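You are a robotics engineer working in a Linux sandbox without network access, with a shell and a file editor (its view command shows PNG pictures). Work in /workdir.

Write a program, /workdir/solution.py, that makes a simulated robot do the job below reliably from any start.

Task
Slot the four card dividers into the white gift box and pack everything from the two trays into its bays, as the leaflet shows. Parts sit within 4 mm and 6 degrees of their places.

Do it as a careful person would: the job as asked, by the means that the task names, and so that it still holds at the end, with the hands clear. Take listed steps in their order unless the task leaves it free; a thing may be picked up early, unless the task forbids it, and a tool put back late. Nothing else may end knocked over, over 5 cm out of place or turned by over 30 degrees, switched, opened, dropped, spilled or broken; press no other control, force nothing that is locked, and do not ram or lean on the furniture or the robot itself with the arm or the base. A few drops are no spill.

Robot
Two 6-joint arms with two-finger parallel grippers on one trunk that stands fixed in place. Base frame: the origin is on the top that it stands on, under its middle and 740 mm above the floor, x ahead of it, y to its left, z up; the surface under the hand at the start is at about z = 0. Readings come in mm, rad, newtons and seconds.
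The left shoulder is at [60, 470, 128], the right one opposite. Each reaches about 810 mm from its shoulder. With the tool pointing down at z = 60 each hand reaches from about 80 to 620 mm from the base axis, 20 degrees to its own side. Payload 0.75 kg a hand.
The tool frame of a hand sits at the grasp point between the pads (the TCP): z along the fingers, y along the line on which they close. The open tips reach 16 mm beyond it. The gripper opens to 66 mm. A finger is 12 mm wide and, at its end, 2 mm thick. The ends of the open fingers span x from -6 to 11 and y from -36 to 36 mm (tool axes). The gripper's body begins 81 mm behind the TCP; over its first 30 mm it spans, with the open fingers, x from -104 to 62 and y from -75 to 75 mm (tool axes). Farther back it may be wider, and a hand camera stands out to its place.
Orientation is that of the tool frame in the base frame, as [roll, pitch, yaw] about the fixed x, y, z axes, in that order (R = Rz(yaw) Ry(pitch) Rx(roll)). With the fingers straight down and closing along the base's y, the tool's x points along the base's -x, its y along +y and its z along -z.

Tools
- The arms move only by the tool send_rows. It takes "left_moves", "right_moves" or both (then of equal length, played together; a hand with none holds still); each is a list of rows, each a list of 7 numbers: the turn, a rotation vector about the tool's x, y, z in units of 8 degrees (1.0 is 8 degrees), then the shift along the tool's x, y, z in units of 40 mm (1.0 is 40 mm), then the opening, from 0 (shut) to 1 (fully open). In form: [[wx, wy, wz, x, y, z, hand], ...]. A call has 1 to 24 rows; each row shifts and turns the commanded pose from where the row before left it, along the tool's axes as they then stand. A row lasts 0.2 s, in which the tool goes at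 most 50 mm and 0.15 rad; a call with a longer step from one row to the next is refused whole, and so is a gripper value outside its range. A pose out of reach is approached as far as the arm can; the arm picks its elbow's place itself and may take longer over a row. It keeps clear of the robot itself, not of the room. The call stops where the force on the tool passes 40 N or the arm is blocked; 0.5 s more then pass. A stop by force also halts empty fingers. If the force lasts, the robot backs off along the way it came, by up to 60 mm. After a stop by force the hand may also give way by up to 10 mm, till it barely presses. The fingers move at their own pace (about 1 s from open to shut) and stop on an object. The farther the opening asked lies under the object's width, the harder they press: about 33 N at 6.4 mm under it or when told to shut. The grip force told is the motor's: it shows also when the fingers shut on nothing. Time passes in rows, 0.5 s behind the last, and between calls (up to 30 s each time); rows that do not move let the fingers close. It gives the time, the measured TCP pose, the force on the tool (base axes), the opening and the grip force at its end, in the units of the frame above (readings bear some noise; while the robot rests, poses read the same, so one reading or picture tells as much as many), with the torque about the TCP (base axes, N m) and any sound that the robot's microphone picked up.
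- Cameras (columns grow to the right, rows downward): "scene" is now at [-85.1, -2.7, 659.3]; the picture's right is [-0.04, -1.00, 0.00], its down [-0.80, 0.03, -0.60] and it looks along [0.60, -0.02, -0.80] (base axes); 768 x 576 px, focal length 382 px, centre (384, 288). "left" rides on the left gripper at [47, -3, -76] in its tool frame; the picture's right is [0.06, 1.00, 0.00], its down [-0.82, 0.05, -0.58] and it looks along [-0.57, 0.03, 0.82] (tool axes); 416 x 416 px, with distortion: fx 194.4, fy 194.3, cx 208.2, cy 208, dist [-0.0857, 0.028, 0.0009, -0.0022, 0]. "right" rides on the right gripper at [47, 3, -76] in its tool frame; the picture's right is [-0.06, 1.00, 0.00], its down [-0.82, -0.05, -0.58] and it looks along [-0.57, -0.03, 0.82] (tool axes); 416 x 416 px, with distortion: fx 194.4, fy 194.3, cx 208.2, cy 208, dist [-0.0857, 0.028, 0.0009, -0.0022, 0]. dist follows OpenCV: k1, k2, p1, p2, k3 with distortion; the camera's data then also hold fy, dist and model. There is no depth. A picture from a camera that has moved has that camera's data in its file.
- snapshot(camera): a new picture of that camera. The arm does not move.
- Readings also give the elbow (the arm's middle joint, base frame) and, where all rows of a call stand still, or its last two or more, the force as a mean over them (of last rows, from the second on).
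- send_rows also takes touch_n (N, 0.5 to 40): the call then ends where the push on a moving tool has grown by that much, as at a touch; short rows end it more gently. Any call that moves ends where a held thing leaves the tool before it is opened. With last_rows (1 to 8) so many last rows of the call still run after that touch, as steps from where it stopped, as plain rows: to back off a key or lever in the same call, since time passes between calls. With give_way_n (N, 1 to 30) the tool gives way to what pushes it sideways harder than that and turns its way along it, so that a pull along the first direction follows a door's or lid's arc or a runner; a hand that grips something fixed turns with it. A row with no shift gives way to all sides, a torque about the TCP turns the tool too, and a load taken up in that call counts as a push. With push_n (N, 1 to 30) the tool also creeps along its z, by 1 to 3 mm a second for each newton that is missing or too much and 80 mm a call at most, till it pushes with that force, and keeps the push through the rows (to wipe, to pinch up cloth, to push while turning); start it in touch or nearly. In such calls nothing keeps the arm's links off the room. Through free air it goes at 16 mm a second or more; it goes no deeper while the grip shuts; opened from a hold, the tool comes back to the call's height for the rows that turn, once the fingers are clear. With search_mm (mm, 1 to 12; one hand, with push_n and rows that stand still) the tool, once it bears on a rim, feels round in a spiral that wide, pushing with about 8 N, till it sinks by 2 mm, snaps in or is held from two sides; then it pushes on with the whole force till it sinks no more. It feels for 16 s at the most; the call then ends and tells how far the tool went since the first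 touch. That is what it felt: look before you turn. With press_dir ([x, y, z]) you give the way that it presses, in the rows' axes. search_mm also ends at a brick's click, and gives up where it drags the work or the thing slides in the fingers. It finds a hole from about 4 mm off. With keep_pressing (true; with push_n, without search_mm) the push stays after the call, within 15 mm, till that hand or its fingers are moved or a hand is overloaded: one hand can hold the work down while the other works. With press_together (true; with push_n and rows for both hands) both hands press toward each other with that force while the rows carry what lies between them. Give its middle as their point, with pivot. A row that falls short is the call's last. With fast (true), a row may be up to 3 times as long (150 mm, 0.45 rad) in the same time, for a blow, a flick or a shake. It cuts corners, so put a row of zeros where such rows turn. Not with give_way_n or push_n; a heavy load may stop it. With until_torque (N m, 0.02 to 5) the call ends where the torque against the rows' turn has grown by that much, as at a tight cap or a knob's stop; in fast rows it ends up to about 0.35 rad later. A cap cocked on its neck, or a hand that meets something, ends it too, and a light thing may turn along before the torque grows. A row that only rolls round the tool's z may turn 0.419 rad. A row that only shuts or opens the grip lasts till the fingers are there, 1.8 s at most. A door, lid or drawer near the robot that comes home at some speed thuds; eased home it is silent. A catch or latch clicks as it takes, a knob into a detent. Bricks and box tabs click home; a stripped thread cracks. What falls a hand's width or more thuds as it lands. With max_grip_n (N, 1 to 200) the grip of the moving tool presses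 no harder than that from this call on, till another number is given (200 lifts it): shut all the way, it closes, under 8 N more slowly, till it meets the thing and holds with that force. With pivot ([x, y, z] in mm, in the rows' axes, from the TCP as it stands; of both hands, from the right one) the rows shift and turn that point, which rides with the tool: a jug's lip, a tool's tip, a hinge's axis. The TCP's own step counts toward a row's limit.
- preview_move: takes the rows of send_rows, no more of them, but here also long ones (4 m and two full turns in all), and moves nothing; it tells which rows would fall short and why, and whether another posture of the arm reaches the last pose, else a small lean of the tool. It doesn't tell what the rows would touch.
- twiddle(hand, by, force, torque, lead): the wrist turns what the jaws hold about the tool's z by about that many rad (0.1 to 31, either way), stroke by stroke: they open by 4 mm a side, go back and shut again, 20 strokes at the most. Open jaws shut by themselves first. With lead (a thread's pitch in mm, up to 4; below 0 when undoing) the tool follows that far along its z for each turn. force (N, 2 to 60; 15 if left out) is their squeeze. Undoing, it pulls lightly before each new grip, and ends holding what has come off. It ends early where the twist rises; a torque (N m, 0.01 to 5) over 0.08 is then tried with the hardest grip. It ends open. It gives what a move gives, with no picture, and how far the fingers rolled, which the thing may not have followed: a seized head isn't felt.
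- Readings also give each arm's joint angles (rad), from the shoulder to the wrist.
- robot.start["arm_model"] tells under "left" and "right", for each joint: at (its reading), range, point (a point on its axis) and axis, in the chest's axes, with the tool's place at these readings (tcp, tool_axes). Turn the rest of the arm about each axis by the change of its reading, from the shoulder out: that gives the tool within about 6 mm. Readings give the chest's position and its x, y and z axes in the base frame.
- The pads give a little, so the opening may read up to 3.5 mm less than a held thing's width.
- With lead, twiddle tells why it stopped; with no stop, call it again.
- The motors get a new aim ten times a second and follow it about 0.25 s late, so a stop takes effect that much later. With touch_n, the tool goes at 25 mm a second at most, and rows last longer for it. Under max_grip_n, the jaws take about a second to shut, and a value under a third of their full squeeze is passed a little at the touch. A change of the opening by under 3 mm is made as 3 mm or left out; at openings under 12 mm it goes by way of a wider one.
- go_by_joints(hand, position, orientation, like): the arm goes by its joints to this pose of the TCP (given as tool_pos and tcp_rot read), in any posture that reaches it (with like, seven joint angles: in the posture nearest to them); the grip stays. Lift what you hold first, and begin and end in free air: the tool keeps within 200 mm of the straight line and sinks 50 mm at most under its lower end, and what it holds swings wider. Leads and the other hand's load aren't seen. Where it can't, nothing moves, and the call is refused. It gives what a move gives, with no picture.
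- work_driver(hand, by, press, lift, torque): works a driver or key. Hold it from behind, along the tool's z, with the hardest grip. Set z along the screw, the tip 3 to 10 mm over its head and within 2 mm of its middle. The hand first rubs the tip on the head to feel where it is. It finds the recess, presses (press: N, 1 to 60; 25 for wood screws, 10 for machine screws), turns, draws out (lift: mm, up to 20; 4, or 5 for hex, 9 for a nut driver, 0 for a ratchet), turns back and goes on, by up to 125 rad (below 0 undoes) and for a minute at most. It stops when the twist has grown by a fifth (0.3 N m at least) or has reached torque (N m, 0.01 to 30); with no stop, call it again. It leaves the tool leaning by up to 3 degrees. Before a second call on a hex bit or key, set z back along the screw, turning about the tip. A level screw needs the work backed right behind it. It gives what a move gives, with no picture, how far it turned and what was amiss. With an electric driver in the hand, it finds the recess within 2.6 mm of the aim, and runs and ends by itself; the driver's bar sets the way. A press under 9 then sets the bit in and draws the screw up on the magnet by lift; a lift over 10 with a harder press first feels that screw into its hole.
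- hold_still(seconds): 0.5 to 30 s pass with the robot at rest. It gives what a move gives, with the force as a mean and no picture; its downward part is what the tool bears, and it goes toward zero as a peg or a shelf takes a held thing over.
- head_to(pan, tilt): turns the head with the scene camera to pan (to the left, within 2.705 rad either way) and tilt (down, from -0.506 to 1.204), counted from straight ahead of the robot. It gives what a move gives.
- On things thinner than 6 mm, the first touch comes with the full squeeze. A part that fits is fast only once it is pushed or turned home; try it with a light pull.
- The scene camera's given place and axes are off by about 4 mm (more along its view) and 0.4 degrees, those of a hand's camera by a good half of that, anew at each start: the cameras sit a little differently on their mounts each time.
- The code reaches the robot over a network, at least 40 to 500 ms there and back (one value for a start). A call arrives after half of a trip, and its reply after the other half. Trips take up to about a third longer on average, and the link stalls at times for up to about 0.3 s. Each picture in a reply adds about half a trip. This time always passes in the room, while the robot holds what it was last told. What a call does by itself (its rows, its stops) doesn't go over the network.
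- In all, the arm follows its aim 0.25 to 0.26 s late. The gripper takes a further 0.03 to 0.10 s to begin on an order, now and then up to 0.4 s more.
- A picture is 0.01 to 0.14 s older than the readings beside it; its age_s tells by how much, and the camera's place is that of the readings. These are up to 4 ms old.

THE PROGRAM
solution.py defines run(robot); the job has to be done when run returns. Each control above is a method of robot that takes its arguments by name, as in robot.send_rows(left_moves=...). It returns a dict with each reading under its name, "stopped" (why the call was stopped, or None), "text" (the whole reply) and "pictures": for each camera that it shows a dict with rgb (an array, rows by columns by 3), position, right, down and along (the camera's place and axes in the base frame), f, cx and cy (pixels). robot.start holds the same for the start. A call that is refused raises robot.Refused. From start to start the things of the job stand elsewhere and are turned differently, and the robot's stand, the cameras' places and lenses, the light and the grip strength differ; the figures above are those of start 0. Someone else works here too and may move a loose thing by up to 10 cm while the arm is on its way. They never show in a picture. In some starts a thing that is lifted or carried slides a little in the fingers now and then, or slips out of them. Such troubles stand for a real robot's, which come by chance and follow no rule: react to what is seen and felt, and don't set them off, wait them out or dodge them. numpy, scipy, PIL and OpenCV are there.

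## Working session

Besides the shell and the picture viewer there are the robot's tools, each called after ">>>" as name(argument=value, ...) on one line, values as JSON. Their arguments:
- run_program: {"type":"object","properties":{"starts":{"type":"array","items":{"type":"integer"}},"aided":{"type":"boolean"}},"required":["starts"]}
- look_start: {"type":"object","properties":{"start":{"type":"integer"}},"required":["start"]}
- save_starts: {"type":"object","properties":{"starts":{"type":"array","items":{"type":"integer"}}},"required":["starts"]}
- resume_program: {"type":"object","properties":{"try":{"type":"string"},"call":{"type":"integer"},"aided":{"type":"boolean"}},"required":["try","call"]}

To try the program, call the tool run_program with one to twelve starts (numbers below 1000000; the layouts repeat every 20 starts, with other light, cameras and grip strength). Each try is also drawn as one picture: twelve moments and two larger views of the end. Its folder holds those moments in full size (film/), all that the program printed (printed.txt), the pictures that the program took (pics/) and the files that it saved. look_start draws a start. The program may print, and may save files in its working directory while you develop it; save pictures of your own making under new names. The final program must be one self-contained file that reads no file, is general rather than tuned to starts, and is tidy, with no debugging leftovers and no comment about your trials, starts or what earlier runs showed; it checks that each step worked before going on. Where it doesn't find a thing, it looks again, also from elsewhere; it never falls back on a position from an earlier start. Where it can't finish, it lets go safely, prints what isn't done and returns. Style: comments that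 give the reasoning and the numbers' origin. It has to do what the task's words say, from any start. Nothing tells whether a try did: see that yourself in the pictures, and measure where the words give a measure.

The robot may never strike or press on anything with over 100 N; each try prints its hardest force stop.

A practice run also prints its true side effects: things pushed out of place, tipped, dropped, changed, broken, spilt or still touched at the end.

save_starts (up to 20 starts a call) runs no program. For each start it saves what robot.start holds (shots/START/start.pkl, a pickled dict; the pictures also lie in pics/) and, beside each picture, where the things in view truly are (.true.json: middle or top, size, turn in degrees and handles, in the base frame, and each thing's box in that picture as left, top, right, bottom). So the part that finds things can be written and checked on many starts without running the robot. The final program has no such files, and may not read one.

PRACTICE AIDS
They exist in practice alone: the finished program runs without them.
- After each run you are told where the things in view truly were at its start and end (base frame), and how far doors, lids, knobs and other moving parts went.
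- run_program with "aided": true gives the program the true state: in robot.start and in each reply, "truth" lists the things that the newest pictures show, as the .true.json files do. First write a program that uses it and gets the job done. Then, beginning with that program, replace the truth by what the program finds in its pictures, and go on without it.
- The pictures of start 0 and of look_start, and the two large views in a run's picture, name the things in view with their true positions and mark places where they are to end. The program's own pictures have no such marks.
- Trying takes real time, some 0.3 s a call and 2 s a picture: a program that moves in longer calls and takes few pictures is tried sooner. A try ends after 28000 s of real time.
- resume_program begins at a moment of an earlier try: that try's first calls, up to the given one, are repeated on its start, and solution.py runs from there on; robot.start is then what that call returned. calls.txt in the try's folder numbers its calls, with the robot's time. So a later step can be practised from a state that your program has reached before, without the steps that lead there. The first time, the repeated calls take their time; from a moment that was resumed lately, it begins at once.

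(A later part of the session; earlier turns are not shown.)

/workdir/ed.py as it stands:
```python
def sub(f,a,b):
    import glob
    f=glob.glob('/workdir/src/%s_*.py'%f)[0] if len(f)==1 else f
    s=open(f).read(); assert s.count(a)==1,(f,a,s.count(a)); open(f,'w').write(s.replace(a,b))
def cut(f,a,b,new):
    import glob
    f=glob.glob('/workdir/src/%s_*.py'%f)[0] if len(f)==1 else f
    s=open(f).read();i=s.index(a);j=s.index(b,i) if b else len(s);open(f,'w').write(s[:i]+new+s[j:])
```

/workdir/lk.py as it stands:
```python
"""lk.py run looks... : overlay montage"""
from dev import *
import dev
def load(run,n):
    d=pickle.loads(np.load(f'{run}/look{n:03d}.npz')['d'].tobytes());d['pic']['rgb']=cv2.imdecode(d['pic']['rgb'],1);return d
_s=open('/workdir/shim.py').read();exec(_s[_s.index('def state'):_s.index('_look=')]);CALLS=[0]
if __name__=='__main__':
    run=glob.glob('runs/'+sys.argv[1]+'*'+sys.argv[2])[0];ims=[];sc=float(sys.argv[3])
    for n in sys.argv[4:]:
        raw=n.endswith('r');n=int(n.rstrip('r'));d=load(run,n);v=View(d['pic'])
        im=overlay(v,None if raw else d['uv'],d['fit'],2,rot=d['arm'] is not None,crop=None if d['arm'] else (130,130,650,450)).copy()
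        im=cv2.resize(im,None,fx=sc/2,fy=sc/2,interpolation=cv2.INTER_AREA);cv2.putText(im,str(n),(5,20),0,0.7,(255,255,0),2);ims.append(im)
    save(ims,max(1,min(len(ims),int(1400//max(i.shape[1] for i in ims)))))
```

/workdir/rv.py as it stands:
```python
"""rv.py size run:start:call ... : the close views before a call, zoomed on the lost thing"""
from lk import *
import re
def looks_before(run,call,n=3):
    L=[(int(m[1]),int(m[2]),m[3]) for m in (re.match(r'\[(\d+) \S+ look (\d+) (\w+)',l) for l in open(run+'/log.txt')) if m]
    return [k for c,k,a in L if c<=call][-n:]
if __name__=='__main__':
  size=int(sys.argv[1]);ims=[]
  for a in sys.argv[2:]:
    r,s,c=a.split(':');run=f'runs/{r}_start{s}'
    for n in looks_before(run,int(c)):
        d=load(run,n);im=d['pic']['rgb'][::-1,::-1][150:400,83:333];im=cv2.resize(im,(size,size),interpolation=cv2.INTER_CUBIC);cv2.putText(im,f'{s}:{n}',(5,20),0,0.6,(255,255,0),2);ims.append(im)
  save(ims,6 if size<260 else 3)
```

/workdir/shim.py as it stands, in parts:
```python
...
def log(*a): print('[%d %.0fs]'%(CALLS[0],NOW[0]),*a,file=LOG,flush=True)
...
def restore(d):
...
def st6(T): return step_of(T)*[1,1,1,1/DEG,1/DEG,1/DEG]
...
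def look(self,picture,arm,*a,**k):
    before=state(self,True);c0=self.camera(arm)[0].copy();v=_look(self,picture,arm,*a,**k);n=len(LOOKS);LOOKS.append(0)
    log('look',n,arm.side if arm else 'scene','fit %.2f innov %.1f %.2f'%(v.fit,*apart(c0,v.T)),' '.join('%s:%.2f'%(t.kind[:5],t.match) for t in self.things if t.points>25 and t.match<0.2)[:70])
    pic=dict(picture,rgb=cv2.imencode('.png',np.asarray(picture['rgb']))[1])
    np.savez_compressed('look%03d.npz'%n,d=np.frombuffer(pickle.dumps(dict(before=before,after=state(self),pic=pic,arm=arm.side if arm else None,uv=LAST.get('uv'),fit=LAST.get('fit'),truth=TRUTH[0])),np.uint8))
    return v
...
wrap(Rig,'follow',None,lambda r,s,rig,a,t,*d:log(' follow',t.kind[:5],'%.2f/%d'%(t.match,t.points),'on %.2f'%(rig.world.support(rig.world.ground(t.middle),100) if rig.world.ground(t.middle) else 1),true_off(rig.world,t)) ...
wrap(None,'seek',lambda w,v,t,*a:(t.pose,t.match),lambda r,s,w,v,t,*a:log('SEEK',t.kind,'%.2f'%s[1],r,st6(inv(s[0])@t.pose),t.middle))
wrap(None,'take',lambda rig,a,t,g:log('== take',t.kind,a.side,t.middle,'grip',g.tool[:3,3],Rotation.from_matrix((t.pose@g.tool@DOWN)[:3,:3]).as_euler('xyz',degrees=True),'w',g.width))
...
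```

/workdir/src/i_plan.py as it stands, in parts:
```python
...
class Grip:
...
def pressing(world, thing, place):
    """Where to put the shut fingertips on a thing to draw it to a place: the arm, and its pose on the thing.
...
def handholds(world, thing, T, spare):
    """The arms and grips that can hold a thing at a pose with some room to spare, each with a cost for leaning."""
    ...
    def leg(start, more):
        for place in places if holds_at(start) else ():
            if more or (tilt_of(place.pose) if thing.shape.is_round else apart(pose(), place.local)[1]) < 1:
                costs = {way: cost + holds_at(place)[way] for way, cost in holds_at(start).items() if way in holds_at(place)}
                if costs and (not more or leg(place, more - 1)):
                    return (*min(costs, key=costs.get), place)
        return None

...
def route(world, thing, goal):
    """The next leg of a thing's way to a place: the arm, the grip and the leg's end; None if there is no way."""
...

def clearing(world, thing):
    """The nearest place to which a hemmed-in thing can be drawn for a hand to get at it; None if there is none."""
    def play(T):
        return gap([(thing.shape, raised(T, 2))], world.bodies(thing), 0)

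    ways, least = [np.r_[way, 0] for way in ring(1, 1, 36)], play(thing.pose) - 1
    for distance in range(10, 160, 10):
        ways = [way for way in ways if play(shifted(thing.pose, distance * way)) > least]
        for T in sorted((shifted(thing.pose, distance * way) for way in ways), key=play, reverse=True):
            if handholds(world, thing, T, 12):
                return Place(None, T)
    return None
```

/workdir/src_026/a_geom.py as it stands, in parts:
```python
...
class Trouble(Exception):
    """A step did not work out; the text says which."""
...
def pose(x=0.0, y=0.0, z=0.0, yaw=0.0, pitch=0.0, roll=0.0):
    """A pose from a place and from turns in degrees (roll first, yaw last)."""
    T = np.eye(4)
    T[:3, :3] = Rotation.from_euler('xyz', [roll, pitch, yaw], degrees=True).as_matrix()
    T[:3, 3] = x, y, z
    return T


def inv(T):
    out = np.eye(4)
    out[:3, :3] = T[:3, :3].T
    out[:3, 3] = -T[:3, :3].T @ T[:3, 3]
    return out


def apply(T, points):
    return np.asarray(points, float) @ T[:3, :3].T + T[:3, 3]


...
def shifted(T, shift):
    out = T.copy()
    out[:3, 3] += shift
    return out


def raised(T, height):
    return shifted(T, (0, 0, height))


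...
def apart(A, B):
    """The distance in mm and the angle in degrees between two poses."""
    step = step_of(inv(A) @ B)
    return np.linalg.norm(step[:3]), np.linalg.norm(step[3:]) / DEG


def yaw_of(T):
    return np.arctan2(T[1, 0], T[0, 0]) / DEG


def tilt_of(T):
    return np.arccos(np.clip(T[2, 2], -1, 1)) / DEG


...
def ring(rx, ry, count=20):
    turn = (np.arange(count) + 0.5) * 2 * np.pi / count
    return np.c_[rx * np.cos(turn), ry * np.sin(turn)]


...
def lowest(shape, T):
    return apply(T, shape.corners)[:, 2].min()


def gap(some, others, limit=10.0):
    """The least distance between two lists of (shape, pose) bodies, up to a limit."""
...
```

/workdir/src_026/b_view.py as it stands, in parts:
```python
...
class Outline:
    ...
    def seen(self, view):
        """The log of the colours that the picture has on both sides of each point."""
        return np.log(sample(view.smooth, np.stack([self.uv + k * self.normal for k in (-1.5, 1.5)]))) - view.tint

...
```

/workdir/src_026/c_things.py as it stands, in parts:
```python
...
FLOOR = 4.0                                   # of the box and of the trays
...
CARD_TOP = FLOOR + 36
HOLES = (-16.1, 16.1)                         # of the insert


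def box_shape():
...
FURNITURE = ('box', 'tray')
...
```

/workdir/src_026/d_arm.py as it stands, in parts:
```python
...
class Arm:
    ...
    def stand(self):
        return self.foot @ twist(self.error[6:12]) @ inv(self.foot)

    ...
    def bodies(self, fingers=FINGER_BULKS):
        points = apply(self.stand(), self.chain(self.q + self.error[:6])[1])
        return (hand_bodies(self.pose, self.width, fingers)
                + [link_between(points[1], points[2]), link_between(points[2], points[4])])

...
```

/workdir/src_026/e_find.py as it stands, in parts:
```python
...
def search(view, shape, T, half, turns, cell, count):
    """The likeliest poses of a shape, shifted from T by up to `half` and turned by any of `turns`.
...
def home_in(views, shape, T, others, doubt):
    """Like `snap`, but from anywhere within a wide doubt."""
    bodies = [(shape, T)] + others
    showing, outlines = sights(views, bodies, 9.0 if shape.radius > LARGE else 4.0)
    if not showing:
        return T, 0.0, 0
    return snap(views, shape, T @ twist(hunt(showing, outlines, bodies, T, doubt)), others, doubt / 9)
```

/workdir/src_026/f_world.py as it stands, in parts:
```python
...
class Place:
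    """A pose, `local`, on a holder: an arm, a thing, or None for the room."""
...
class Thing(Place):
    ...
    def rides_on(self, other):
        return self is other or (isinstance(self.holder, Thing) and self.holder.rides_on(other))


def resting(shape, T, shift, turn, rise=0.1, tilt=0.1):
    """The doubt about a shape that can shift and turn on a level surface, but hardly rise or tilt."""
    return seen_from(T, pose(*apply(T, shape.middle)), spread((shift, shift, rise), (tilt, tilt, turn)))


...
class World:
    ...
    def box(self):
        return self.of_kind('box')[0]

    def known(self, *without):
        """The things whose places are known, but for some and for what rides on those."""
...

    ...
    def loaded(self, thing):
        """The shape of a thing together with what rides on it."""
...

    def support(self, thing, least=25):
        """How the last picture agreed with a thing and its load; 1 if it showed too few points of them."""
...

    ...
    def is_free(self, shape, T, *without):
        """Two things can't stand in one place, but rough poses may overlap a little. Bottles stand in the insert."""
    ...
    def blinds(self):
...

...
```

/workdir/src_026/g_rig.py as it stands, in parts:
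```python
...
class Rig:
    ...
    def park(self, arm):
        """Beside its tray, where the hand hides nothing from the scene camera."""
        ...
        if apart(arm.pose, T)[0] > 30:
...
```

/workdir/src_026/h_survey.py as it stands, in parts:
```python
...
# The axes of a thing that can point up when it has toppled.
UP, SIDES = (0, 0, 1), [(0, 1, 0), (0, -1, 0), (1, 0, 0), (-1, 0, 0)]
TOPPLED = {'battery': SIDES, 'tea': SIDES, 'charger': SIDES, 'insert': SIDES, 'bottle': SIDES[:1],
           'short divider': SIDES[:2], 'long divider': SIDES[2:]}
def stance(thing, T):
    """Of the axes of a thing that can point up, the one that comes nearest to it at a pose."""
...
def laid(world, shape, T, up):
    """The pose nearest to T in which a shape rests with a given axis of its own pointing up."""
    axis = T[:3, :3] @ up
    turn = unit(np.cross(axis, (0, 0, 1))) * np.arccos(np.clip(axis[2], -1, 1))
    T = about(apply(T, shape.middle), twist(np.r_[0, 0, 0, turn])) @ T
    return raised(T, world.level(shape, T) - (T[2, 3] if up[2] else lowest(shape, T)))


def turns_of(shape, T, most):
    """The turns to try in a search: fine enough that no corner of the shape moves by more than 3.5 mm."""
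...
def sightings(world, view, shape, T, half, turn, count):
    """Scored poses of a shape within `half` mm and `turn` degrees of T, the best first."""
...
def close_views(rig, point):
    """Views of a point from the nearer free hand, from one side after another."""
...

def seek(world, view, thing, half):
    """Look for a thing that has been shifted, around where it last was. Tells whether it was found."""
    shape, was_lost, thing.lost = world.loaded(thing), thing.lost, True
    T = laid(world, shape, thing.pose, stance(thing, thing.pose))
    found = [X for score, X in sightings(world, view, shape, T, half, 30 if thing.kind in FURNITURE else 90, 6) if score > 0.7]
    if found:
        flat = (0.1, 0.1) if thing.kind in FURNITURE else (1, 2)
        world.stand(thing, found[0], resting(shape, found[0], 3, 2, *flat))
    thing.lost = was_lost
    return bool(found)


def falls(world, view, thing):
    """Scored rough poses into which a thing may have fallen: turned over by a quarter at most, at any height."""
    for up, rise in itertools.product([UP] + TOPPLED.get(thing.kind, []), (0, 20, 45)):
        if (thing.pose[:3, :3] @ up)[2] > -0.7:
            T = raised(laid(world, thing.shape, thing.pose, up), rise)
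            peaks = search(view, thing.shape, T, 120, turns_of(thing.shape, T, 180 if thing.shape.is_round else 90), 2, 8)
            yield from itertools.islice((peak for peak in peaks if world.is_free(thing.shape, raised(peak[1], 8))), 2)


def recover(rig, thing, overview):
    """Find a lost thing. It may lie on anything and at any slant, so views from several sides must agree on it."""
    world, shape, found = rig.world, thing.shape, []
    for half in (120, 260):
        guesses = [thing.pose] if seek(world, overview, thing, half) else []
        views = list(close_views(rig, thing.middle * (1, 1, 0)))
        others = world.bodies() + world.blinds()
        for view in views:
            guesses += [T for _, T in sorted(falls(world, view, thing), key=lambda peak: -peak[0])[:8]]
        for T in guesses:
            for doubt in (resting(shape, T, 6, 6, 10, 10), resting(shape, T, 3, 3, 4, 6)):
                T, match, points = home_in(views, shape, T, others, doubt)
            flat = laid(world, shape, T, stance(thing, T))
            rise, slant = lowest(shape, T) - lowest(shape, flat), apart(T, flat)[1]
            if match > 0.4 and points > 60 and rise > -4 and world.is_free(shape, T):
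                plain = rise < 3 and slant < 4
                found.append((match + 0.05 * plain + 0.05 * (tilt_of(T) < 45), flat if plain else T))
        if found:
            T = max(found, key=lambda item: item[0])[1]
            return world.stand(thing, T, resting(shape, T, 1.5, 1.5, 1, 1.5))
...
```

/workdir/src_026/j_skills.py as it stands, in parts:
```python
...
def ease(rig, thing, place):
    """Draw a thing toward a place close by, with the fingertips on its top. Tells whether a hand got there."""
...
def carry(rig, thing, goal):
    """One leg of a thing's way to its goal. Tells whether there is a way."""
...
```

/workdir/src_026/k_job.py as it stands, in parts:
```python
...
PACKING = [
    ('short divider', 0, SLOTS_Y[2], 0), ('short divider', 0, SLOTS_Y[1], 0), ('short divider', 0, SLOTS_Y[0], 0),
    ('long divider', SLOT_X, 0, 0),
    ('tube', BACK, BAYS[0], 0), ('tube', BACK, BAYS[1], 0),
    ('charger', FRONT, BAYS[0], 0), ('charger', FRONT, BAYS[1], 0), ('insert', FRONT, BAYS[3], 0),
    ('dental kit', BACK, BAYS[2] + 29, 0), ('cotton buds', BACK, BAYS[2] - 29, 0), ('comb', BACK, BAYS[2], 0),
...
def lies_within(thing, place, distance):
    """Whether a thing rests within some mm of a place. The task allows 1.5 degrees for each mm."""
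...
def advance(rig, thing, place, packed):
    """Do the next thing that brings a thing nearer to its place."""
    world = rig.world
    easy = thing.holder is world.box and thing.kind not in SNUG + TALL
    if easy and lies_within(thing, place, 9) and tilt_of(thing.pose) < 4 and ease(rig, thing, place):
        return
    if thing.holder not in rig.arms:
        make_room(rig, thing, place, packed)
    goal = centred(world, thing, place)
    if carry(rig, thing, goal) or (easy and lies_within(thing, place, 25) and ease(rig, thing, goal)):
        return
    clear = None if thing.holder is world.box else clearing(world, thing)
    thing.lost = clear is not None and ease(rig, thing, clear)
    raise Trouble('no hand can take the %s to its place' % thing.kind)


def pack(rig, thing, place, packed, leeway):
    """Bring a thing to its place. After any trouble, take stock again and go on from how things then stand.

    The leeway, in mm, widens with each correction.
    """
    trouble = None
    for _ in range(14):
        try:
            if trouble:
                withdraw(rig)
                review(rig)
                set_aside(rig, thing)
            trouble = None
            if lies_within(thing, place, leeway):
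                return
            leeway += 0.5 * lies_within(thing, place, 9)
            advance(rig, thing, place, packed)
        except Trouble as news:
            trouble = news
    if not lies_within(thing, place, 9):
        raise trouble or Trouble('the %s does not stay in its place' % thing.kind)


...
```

View /workdir/v/a.png

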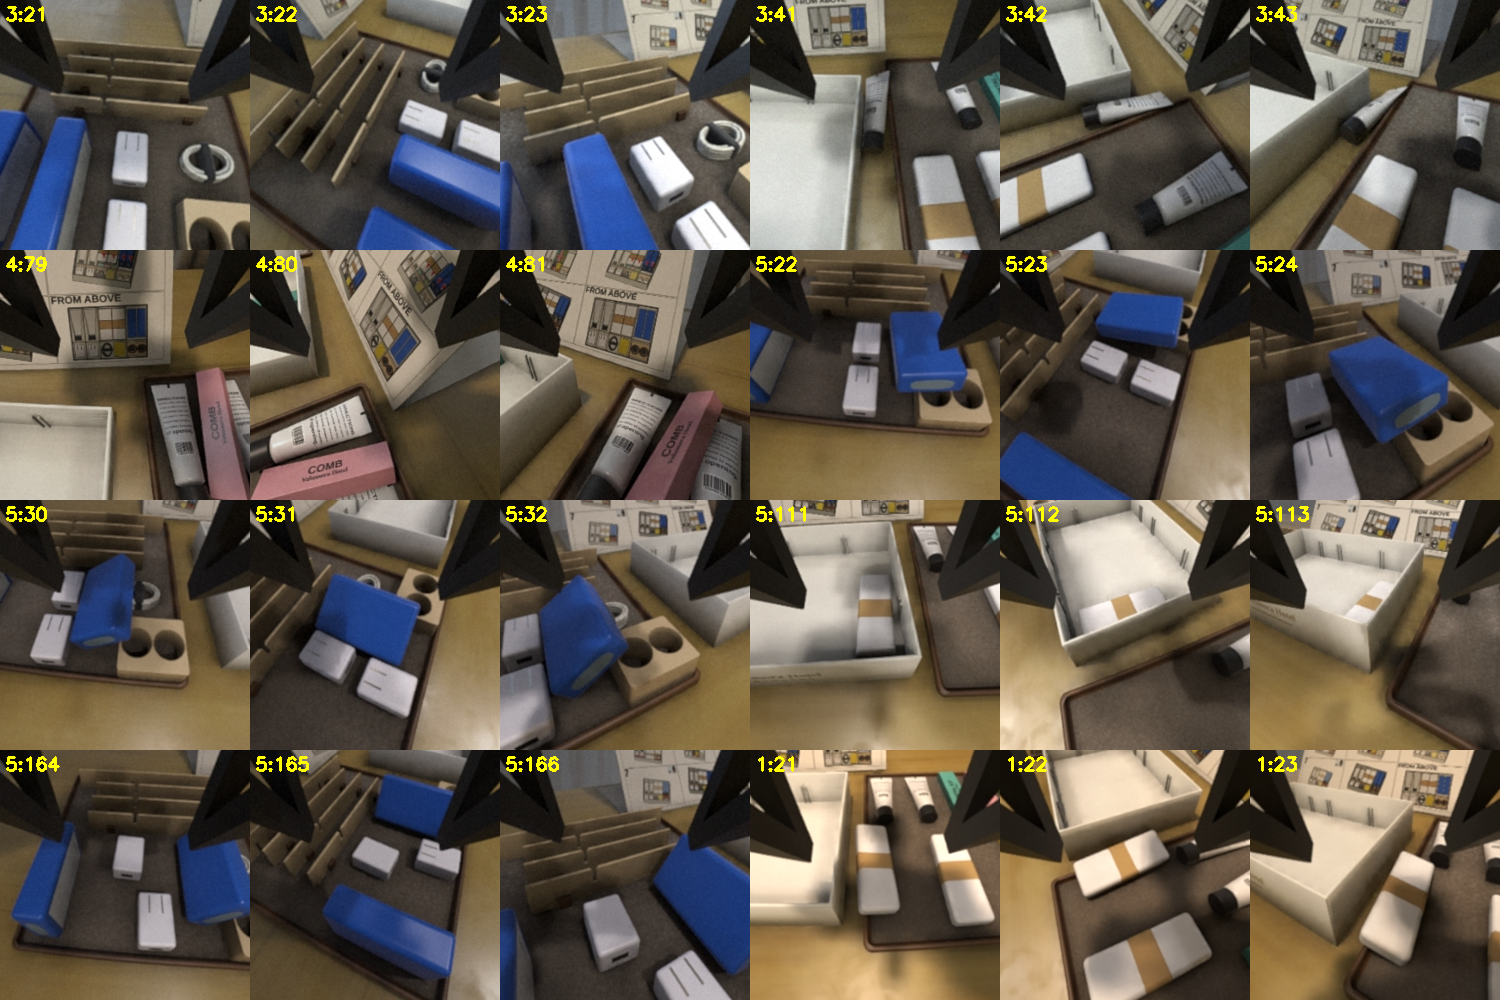

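```bash
cd /workdir && export OMP_NUM_THREADS=1 OPENBLAS_NUM_THREADS=1 && python3 - <<'E'
from ed import *
cut('h','def seek(',None,'''def seek(world, view, thing, half):
    """Where a thing has been shifted to, within `half` mm of where it last was; None if it isn't seen."""
    shape, was_lost, thing.lost = world.loaded(thing), thing.lost, True
    T = laid(world, shape, thing.pose, stance(thing, thing.pose))
    found = sightings(world, view, shape, T, half, 30 if thing.kind in FURNITURE else 90, 6)
    thing.lost = was_lost
    return next((X for score, X in found if score > 0.7), None)


def falls(world, view, thing, spot):
    """Rough poses into which a thing may have fallen near a spot: at any height, turned over by a quarter at most."""
    shape, found = thing.shape, []
    for up, rise in itertools.product([UP, *SLANTS, *TOPPLED.get(thing.kind, [])], (0, 20, 45)):
        if thing.pose[2, :3] @ up > -0.5:
            T = raised(laid(world, shape, shifted(thing.pose, spot - thing.middle), up), rise)
            peaks = search(view, shape, T, 120, turns_of(shape, T, 180 if shape.is_round else 90), 2, 8)
            found += itertools.islice((peak for peak in peaks if world.is_free(shape, raised(peak[1], 10))), 2)
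    return [T for _, T in sorted(found, key=lambda peak: -peak[0])[:8]]


def examine(world, views, thing, guesses):
    """Fit rough poses of a thing to several views. Gives the likeliest, with a score; lying plainly counts for it."""
    shape, others, found = thing.shape, world.bodies() + world.blinds(), [(0.0, None)]
    for T, scales in itertools.product(guesses, ((0.3,), (10, 5))):
        for scale in scales:
            T, match, points = home_in(views, shape, T, others, resting(shape, T, 5, 5, scale, scale))
        flat = laid(world, shape, T, stance(thing, T))
        rise = lowest(shape, T) - lowest(shape, flat)
        plain = abs(rise) < 3 and apart(T, flat)[1] < 4
        propped = rise > -4 and gap([(shape, T)], world.bodies()) < 4
        if match > 0.4 and points > 60 and (plain or propped) and world.is_free(shape, raised(T, 0 if plain else 3)):
            found.append((match + 0.1 * plain + 0.05 * (tilt_of(T) < 45) + 0.1 * np.log(points / 200), flat if plain else T))
    return max(found, key=lambda item: item[0])


def recover(rig, thing, overview):
    """Find a lost thing. It may lie on anything and at any slant, so views from several sides must agree on it."""
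    world = rig.world
    sighted = [T for T in (seek(world, overview, thing, half) for half in (120, 260)) if T is not None]
    for T in [thing.pose] + sighted[-1:]:
        spot = apply(T, thing.shape.middle) * (1, 1, 0)
        views = list(close_views(rig, spot))
        score, best = examine(world, views, thing, sighted)
        if score < 0.75:
            best = examine(world, views, thing, sum((falls(world, view, thing, spot) for view in views), sighted))[1]
        if best is not None:
            return world.stand(thing, best, resting(thing.shape, best, 1.5, 1.5, 1, 1.5))
    raise Trouble('the %s cannot be found' % thing.kind)


def review(rig):
    """Check what is believed against the scene camera, and seek what has moved or is lost."""
    world = rig.world
    for arm in rig.arms:
        rig.park(arm)
    picture = rig.picture(None)
    view = world.look(picture, None)
    for thing in world.known():
        # What is in the box is mostly hidden from here, so a poor match says little about it.
        exposed = thing is world.box or not (thing.rides_on(world.box) or thing.holder in rig.arms)
        least, *unevenness = (0.55, 0.1, 0.1) if thing.kind in FURNITURE else (0.35, 1, 2)
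        T = seek(world, view, thing, 120) if exposed and world.support(thing, 10) < least else None
        if T is not None:
            world.stand(thing, T, resting(thing.shape, T, 3, 2, *unevenness))
            view = world.look(picture, None)
    for thing in world.things:
        if thing.lost:
            recover(rig, thing, view)
''')
sub('h','''UP, SIDES = (0, 0, 1), [(0, 1, 0), (0, -1, 0), (1, 0, 0), (-1, 0, 0)]
''','''UP, SIDES, SLANTS = (0, 0, 1), [(0, 1, 0), (0, -1, 0), (1, 0, 0), (-1, 0, 0)], [(0, 0.6, 0.8), (0, -0.6, 0.8)]
''')
sub('h',"(T[2, 3] if up[2] else lowest(shape, T))","(T[2, 3] if up == UP else lowest(shape, T))")
cut('i','def clearing',None,'''def clearing(world, thing):
    """The nearest place to which a hemmed-in thing can be drawn, to lie flat where a hand gets at it; or None."""
    def play(T):
        return gap([(thing.shape, raised(T, 2))], world.bodies(thing), 0)

    # The soft arm lets a wall guide the thing along, so the way may cut into one a little.
    ways, least = apply(pose(yaw=yaw_of(world.box.pose)), np.c_[ring(1, 1, 36), np.zeros(36)]), play(thing.pose) - 4
    for distance in range(15, 200, 15):
        ways = [way for way in ways if play(shifted(thing.pose, distance * way)) > least]
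        for T in sorted((shifted(thing.pose, distance * way) for way in ways), key=play, reverse=True):
            flat = laid(world, thing.shape, T, stance(thing, T))
            if apply(T, thing.shape.corners)[:, 0].max() < LEAFLET and play(flat) > -2 and handholds(world, thing, flat, 10):
                return Place(None, T)
    return None
''')
sub('c','''HOLES = (-16.1, 16.1)                         # of the insert
''','''HOLES = (-16.1, 16.1)                         # of the insert
LEAFLET = 500.0                               # its stand begins behind the trays, this far from the robot
''')
cut('k','''    if carry(rig, thing, goal) or''','def pack(','''    if carry(rig, thing, goal):
        return
    if not lies_within(thing, place, 25):
        clear = None if thing.kind.endswith('divider') else clearing(world, thing)
        thing.lost = clear is not None and ease(rig, thing, clear)
    elif easy and ease(rig, thing, goal):
        return
    raise Trouble('no hand can take the %s to its place' % thing.kind)


''')
sub('shim.py',"log('SEEK',t.kind,'%.2f'%s[1],r,st6(inv(s[0])@t.pose),t.middle))","log('SEEK',t.kind,'%.2f'%s[1],r is not None and st6(inv(s[0])@r)))\nwrap(None,'examine',None,lambda r,s,w,v,t,g:log('examine',len(g),'%.2f'%r[0]))")
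E
cat > t64.py <<'E'
"""replay recoveries: run:start:call"""
from rv import *
for a in sys.argv[1:]:
    r,s,c=a.split(':');run=f'runs/{r}_start{s}';N=looks_before(run,int(c),4);D=[load(run,n) for n in N];V=[]
    for d in D: w=restore(d['after']);V.append(w.view(d['pic'],next((x for x in w.arms if x.side==d['arm']),None)))
    w.doubt=D[-1]['before']['doubt'];t=next(t for t in w.things if t.lost);t0=time.time()
    dev.close_views=lambda *a:V[1:];S=[];_e=examine
    dev.examine=lambda *a:(S.append(_e(*a)),S[-1])[1]
    try: recover(type('R',(),dict(world=w)),t,V[0])
    except Trouble as e: print(a,e);continue
    finally: dev.examine=_e
    print(a,t.kind,[round(x[0],2) for x in S],t.middle,'yaw %.0f tilt %.0f'%(yaw_of(t.pose),tilt_of(t.pose)),'%.0f s'%(time.time()-t0),end=' ')
    st=next(x for x in PACKING if x[0]==t.kind);leg=route(w,t,Place(w.box,pose(st[1],st[2],FLOOR)))
    if leg: print('leg',leg[0].side,st6(leg[2].local).round())
    else:
        c=clearing(w,t);print('clear',c and (c.pose-t.pose)[:2,3],c and pressing(w,t,c)[0] is not None)
E
(python3 t64.py 026:3:62 026:3:130 026:4:268 026:4:313 026:5:62 026:4:61 026:0:250 > o1.txt 2>&1 & python3 t64.py 026:5:89 026:5:286 026:5:505 026:1:61 026:2:177 026:2:315 026:2:62 > o2.txt 2>&1; wait); cat o1.txt o2.txt
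```

```text
026:3:62 short divider [np.float64(0.93)] [370.58 268.56  22.  ] yaw -92 tilt 0 3 s leg left [ 0. 81.  4.  0.  0.  0.]
026:3:130 tube [np.float64(0.84)] [ 407.85 -226.73   13.91] yaw -5 tilt 31 2 s clear [-29.51   5.4 ] False
026:4:268 comb [0.0, np.float64(1.03)] [ 438.93 -276.14   19.19] yaw 169 tilt 37 22 s leg right [125.   0.   0.  -0.  -0. -90.]
026:4:313 comb [0.0, np.float64(0.63)] [ 439.08 -274.88   27.34] yaw 169 tilt 31 19 s leg right [125.   0.   0.  -0.  -0. -90.]
026:5:62 battery [0.0, np.float64(0.9)] [294.03 192.55  44.47] yaw 3 tilt 88 26 s leg left [ 72. -67.  50.  35.  85. -35.]
026:4:61 long divider [np.float64(1.16)] [470.78 266.84  22.  ] yaw -0 tilt 0 5 s leg left [-28.   0.   4.   0.   0.   0.]
026:0:250 bottle [np.float64(0.9)] [ 255.37 -383.43   46.  ] yaw -2 tilt 0 1 s leg right [ -61. -109.    4.    0.    0.    0.]
026:5:89 the battery cannot be found
026:5:286 towel [np.float64(0.85)] [ 309.87 -140.96   13.09] yaw -3 tilt 0 2 s clear [14.54 -3.69] True
026:5:505 charger [0.0, np.float64(0.6)] [330.1  300.98  16.  ] yaw -94 tilt 0 10 s leg left [-61. 105.   4.   0.   0.   0.]
026:1:61 towel [np.float64(0.84)] [ 303.02 -210.51   19.73] yaw 3 tilt 16 2 s leg right [33. 10.  4.  0.  0.  0.]
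026:2:177 bottle [0.0, np.float64(0.96)] [ 263.25 -418.95   18.03] yaw -1 tilt 90 22 s leg right [125.  42.  14.  90.   0.   0.]
026:2:315 charger [0.0, np.float64(0.98)] [315.17 164.43  34.05] yaw 3 tilt 2 14 s leg left [-61. 105.   4.   0.   0.   0.]
026:2:62 insert [np.float64(1.18)] [255.1  169.11  19.05] yaw 3 tilt 0 3 s leg left [125.   0.   0.   0.   0.   0.]
```

```bash
cd /workdir && ls && wc -l src/*.py && cat build.py && cat sm.sh && cat shim.py
```

```text
all
an1.py
an2.py
an3.py
an4.py
an5.py
an6.py
an7.py
an8.py
base.py
build.py
bundle.py
cal7.pkl
cams.pkl
cams0.pkl
cams7.pkl
dev.py
drops.py
e40.py
e41.py
ed.py
ev.py
f1.txt
f2.txt
fake.py
fit7.pkl
fitb0.pkl
fitb7.pkl
fric.pkl
kin.py
lk.py
lk2.py
lm.py
lz.py
lz2.py
lz3.py
mont.py
o0.txt
o1.txt
o2.txt
pics
runs
rv.py
shapes_dev.py
shim.py
shots
sl.sh
sm.sh
solution.py
src
src_016
src_019
src_025
src_026
src_old
start0
t1.py
t10.py
t11.py
t12.py
t13.py
t14.py
t15.py
t16.py
t17.py
t18.py
t19.py
t2.py
t20.py
t21.py
t22.py
t23.py
t24.py
t25.py
t26.py
t27.py
t28.py
t29.py
t3.py
t30.py
t31.py
t32.py
t33.py
t34.py
t35.py
t4.py
t40.py
t41.py
t42.py
t43.py
t44.py
t45.py
t46.py
t5.py
t50.py
t51.py
t52.py
t53.py
t54.py
t55.py
t56.py
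t57.py
t58.py
t59.py
t6.py
t60.py
t61.py
t62.py
t63.py
t64.py
t7.py
t8.py
t9.py
tl.py
v
x1.py
x2.py
x3.py
x4.py
x5.py
x6.py
x7.py
   247 src/a_geom.py
   178 src/b_view.py
   106 src/c_things.py
   206 src/d_arm.py
   119 src/e_find.py
   305 src/f_world.py
   145 src/g_rig.py
   202 src/h_survey.py
   260 src/i_plan.py
   284 src/j_skills.py
   150 src/k_job.py
  2202 total
import sys,glob
src=''.join(open(f).read() for f in sorted(glob.glob('/workdir/src/[a-z]_*.py')))
for f in sys.argv[1:]: src+='\n\n'+open(f).read()
open('/workdir/solution.py','w').write(src)
compile(src,'solution.py','exec')
# sm.sh run start [n]: short story of a run, repeated lines left out
grep -E "==|TROUBLE|SEEK|RECOV|route .* None|PLACED|EASED|EVENT|STEP|STOPPED" runs/$1_start$2/log.txt | grep -v "== ease" | sed -E 's/ +/ /g; s/ [0-9]+s\]/]/; s/grip \[[^]]*\]//' | cut -c1-150 | awk '{k=$2 $3 $4 $5; if (c[k]++<2) print}' | head -${3:-40}
# ---- development shim
import pickle, time, traceback, functools
np.set_printoptions(precision=1, suppress=True, linewidth=200)
LOG=open('log.txt','w');CALLS=[0];NOW=[0.0];LOOKS=[];TRUTH=[None];RIG=[None]
def log(*a): print('[%d %.0fs]'%(CALLS[0],NOW[0]),*a,file=LOG,flush=True)
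class Counting:
    def __init__(s,r): s.r=r;s.start=r.start;s.Refused=r.Refused
    def __getattr__(s,n):
        f=getattr(s.r,n)
        def g(**k):
            CALLS[0]+=1;r=f(**k);NOW[0]=r.get('t',NOW[0])
            if n=='snapshot': TRUTH[0]=r.get('truth')
            if n!='snapshot' and not r.get('stopped') is None: log('STOPPED',r['stopped'])
            if r.get('heard'): log('SOUND',r['heard'])
            return r
        return g
def state(w,full=False):
    d=dict(arms=[{k:(v.copy() if hasattr(v,'copy') else v) for k,v in vars(a).items()} for a in w.arms],head=w.head.copy(),
      things=[dict({k:v for k,v in vars(t).items() if k not in('shape','holder')},grip=t.grip and dict(vars(t.grip)),holder=None if t.holder is None else t.holder.side if isinstance(t.holder,Arm) else w.things.index(t.holder)) for t in w.things],
      tints={None if k is None else k.side:v for k,v in w.tints.items()},calls=CALLS[0])
    d['doubt']=w.doubt.copy() if full else np.zeros(0)
    return d
def restore(d):
    w=World.__new__(World);w.arms=[]
    for v in d['arms']:
        a=Arm.__new__(Arm);vars(a).update({k:(x.copy() if hasattr(x,'copy') else x) for k,x in v.items()});w.arms.append(a)
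    side={a.side:a for a in w.arms};w.head=d['head'];w.doubt=d['doubt'].copy();w.things=[]
    for v in d['things']:
        t=Thing(v['kind'],v['at']);vars(t).update(v);w.things.append(t)
        if t.grip: t.grip=Grip(**t.grip)
    for t in w.things: t.holder=side[t.holder] if isinstance(t.holder,str) else None if t.holder is None else w.things[t.holder]
    w.tints={side.get(k):v for k,v in d['tints'].items()}
    return w
def st6(T): return step_of(T)*[1,1,1,1/DEG,1/DEG,1/DEG]
_look=World.look;_agree=agreement;LAST={}
def agreement(view,outline,fit,number):
    if len(set(outline.body))>1: LAST.update(uv=outline.uv,fit=fit)
    return _agree(view,outline,fit,number)
def look(self,picture,arm,*a,**k):
    before=state(self,True);c0=self.camera(arm)[0].copy();v=_look(self,picture,arm,*a,**k);n=len(LOOKS);LOOKS.append(0)
    log('look',n,arm.side if arm else 'scene','fit %.2f innov %.1f %.2f'%(v.fit,*apart(c0,v.T)),' '.join('%s:%.2f'%(t.kind[:5],t.match) for t in self.things if t.points>25 and t.match<0.2)[:70])
    pic=dict(picture,rgb=cv2.imencode('.png',np.asarray(picture['rgb']))[1])
    np.savez_compressed('look%03d.npz'%n,d=np.frombuffer(pickle.dumps(dict(before=before,after=state(self),pic=pic,arm=arm.side if arm else None,uv=LAST.get('uv'),fit=LAST.get('fit'),truth=TRUTH[0])),np.uint8))
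    return v
World.look=look
NAMES={'box':'white gift box','insert':'bottle insert','bottle':'gift bottle','battery':'spare battery','charger':'travel charger','tube':'cream gift tube','cable':'coiled cable','tea':'tea carton'}
def true_off(w,thing):
    """true middle and believed middle in the box frame"""
    tr=TRUTH[0]
    if not tr: return ''
    tr=tr['things'] if isinstance(tr,dict) else tr
    c=[t for t in tr if t['name']==NAMES.get(thing.kind,thing.kind)];b=[t for t in tr if t['name']=='white gift box']
    if not c: return ''
    t=min(c,key=lambda t:np.linalg.norm(t['centre']-thing.middle));B=w.box.pose
    sh=(b[0]['centre']-w.box.middle)*[1,1,0] if b else 0
    return 'TRUE %s yaw %d tilt %d est %s'%(apply(inv(B),t['centre']-sh),(t['yaw']+(0 if thing.kind=='short divider' else 90)-yaw_of(B)+90)%180-90,t['tilt'],apply(inv(B),thing.middle))
def wrap(owner,name,before=None,after=None):
    f=getattr(owner,name) if owner else globals()[name]
    @functools.wraps(f)
    def g(*a,**k):
        s=before(*a,**k) if before else None
        r=f(*a,**k)
        if after: after(r,s,*a,**k)
        return r
    setattr(owner,name,g) if owner else globals().update({name:g})
_ti=Trouble.__init__
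Trouble.__init__=lambda s,m:(log('TROUBLE',m),_ti(s,m))[1]
wrap(World,'chase',lambda w,v,t,*d:(t.pose,t.match),lambda r,s,w,v,t,*d:r and log('CHASED',t.kind,'from %.2f by'%s[1],st6(inv(s[0])@t.pose)))
wrap(Rig,'follow',None,lambda r,s,rig,a,t,*d:log(' follow',t.kind[:5],'%.2f/%d'%(t.match,t.points),'on %.2f'%(rig.world.support(rig.world.ground(t.middle),100) if rig.world.ground(t.middle) else 1),true_off(rig.world,t)))
wrap(None,'seek',lambda w,v,t,*a:(t.pose,t.match),lambda r,s,w,v,t,*a:log('SEEK',t.kind,'%.2f'%s[1],r is not None and st6(inv(s[0])@r)))
wrap(None,'examine',None,lambda r,s,w,v,t,g:log('examine',len(g),'%.2f'%r[0]))
wrap(None,'take',lambda rig,a,t,g:log('== take',t.kind,a.side,t.middle,'grip',g.tool[:3,3],Rotation.from_matrix((t.pose@g.tool@DOWN)[:3,:3]).as_euler('xyz',degrees=True),'w',g.width))
wrap(None,'seat_in_hand',lambda w,a,t,g:log('gripped',a.width,a.squeeze,st6(inv(t.pose@g.tool)@a.pose)))
wrap(Delivery,'plan',None,lambda r,s,d:log('release',st6(d.release),'bottom %.1f'%d.bottom(),'at',d.place.local[:3,3]))
def _insp(r,s,d):
    z=lowest(*d.thing.body);log('inspect z %.1f'%z,'off',st6(inv(d.aim(z)@d.thing.local)@d.thing.pose),'miss %.1f'%d.miss(z),'slid %.1f'%d.slide_since(s),'inhand',st6(d.thing.local@d.thing.grip.tool)[[0,2,4]])
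wrap(Delivery,'inspect',lambda d:d.thing.local,_insp)
wrap(Delivery,'let_go',None,lambda r,s,d:log('PLACED',d.thing.kind,'%.2f/%d'%(d.thing.match,d.thing.points),st6(inv(d.place.pose)@d.thing.pose)))
def _fing(r,s,rig,arm,opening,force=None):
    t=rig.held(arm)
    if TRUTH[0] and t and opening>0: rig.picture(arm);log(' opened',true_off(rig.world,t))
wrap(Rig,'fingers',None,_fing)
def _cp(rig,step,packed):
    n=PACKING.index(step);pickle.dump((state(rig.world,True),[rig.world.things.index(t) for t in packed]),open('cp%02d.pkl'%n,'wb'));log('CHECKPOINT',n)
wrap(None,'pack_step',_cp)
def _fin(r,s,rig):
    w=rig.world;rig.look(None)
    for t in w.things:
        if t.rides_on(w.box): log('FINAL',t.kind,st6(inv(w.box.pose)@t.pose),'%.2f'%t.match)
    pickle.dump(state(w,True),open('final.pkl','wb'))
wrap(None,'finish',None,_fin)
wrap(None,'route',lambda *a:time.process_time(),lambda r,s,*a:log('route %.1f s'%(time.process_time()-s),r and st6(r[2].local)))
wrap(None,'recover',lambda *a:time.process_time(),lambda r,s,rig,t,v:log('RECOVERED',t.kind,'%.0f s'%(time.process_time()-s),t.middle,'yaw %.0f tilt %.0f'%(yaw_of(t.pose),tilt_of(t.pose)),true_off(rig.world,t)))
wrap(None,'ease',lambda rig,t,p:log('== ease',t.kind,st6(inv(p.pose)@t.pose)),lambda r,s,rig,t,p:log('EASED',t.kind,'%.2f/%d'%(t.match,t.points),st6(inv(p.pose)@t.pose)))
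wrap(Rig,'drag',None,lambda r,s,rig,a,sh:log(' drag',sh,'went',r))
def _send(r,s,rig,arm,w,pace=0,force=None,**k):
    if force is not None: log('  force',np.array(force),'tip',apply(arm.pose,(0,0,TIP)))
wrap(Rig,'send',None,_send)
_run=run;RESUME=None;UNTIL=99
def run(robot):
    global take_stock,pack_step,Rig
    if RESUME:
        d,done=pickle.load(open('/workdir/runs/%s/cp%02d.pkl'%RESUME,'rb'));_ps=pack_step;CALLS[0]=d['calls']
        def init(rig,r):
            rig.robot=r;rig.world=restore(d);rig.arms=rig.world.arms;r.start=dict(r.start,pictures=pickle.load(open('/workdir/shots/0/start.pkl','rb'))['pictures'])
            for t in rig.world.things: t.shape=SHAPES[t.kind]
        Rig.__init__=init;take_stock=lambda rig:None
        def pack_step(rig,step,packed):
            n=PACKING.index(step)
            if n<RESUME[1]: packed[rig.world.things[done[n]]]=Place(rig.world.box,pose(step[1],step[2],FLOOR+step[3]))
            elif n<UNTIL: _ps(rig,step,packed)
    _run(Counting(robot))
wrap(None,'look_over',lambda *a:log('== look over'))
```

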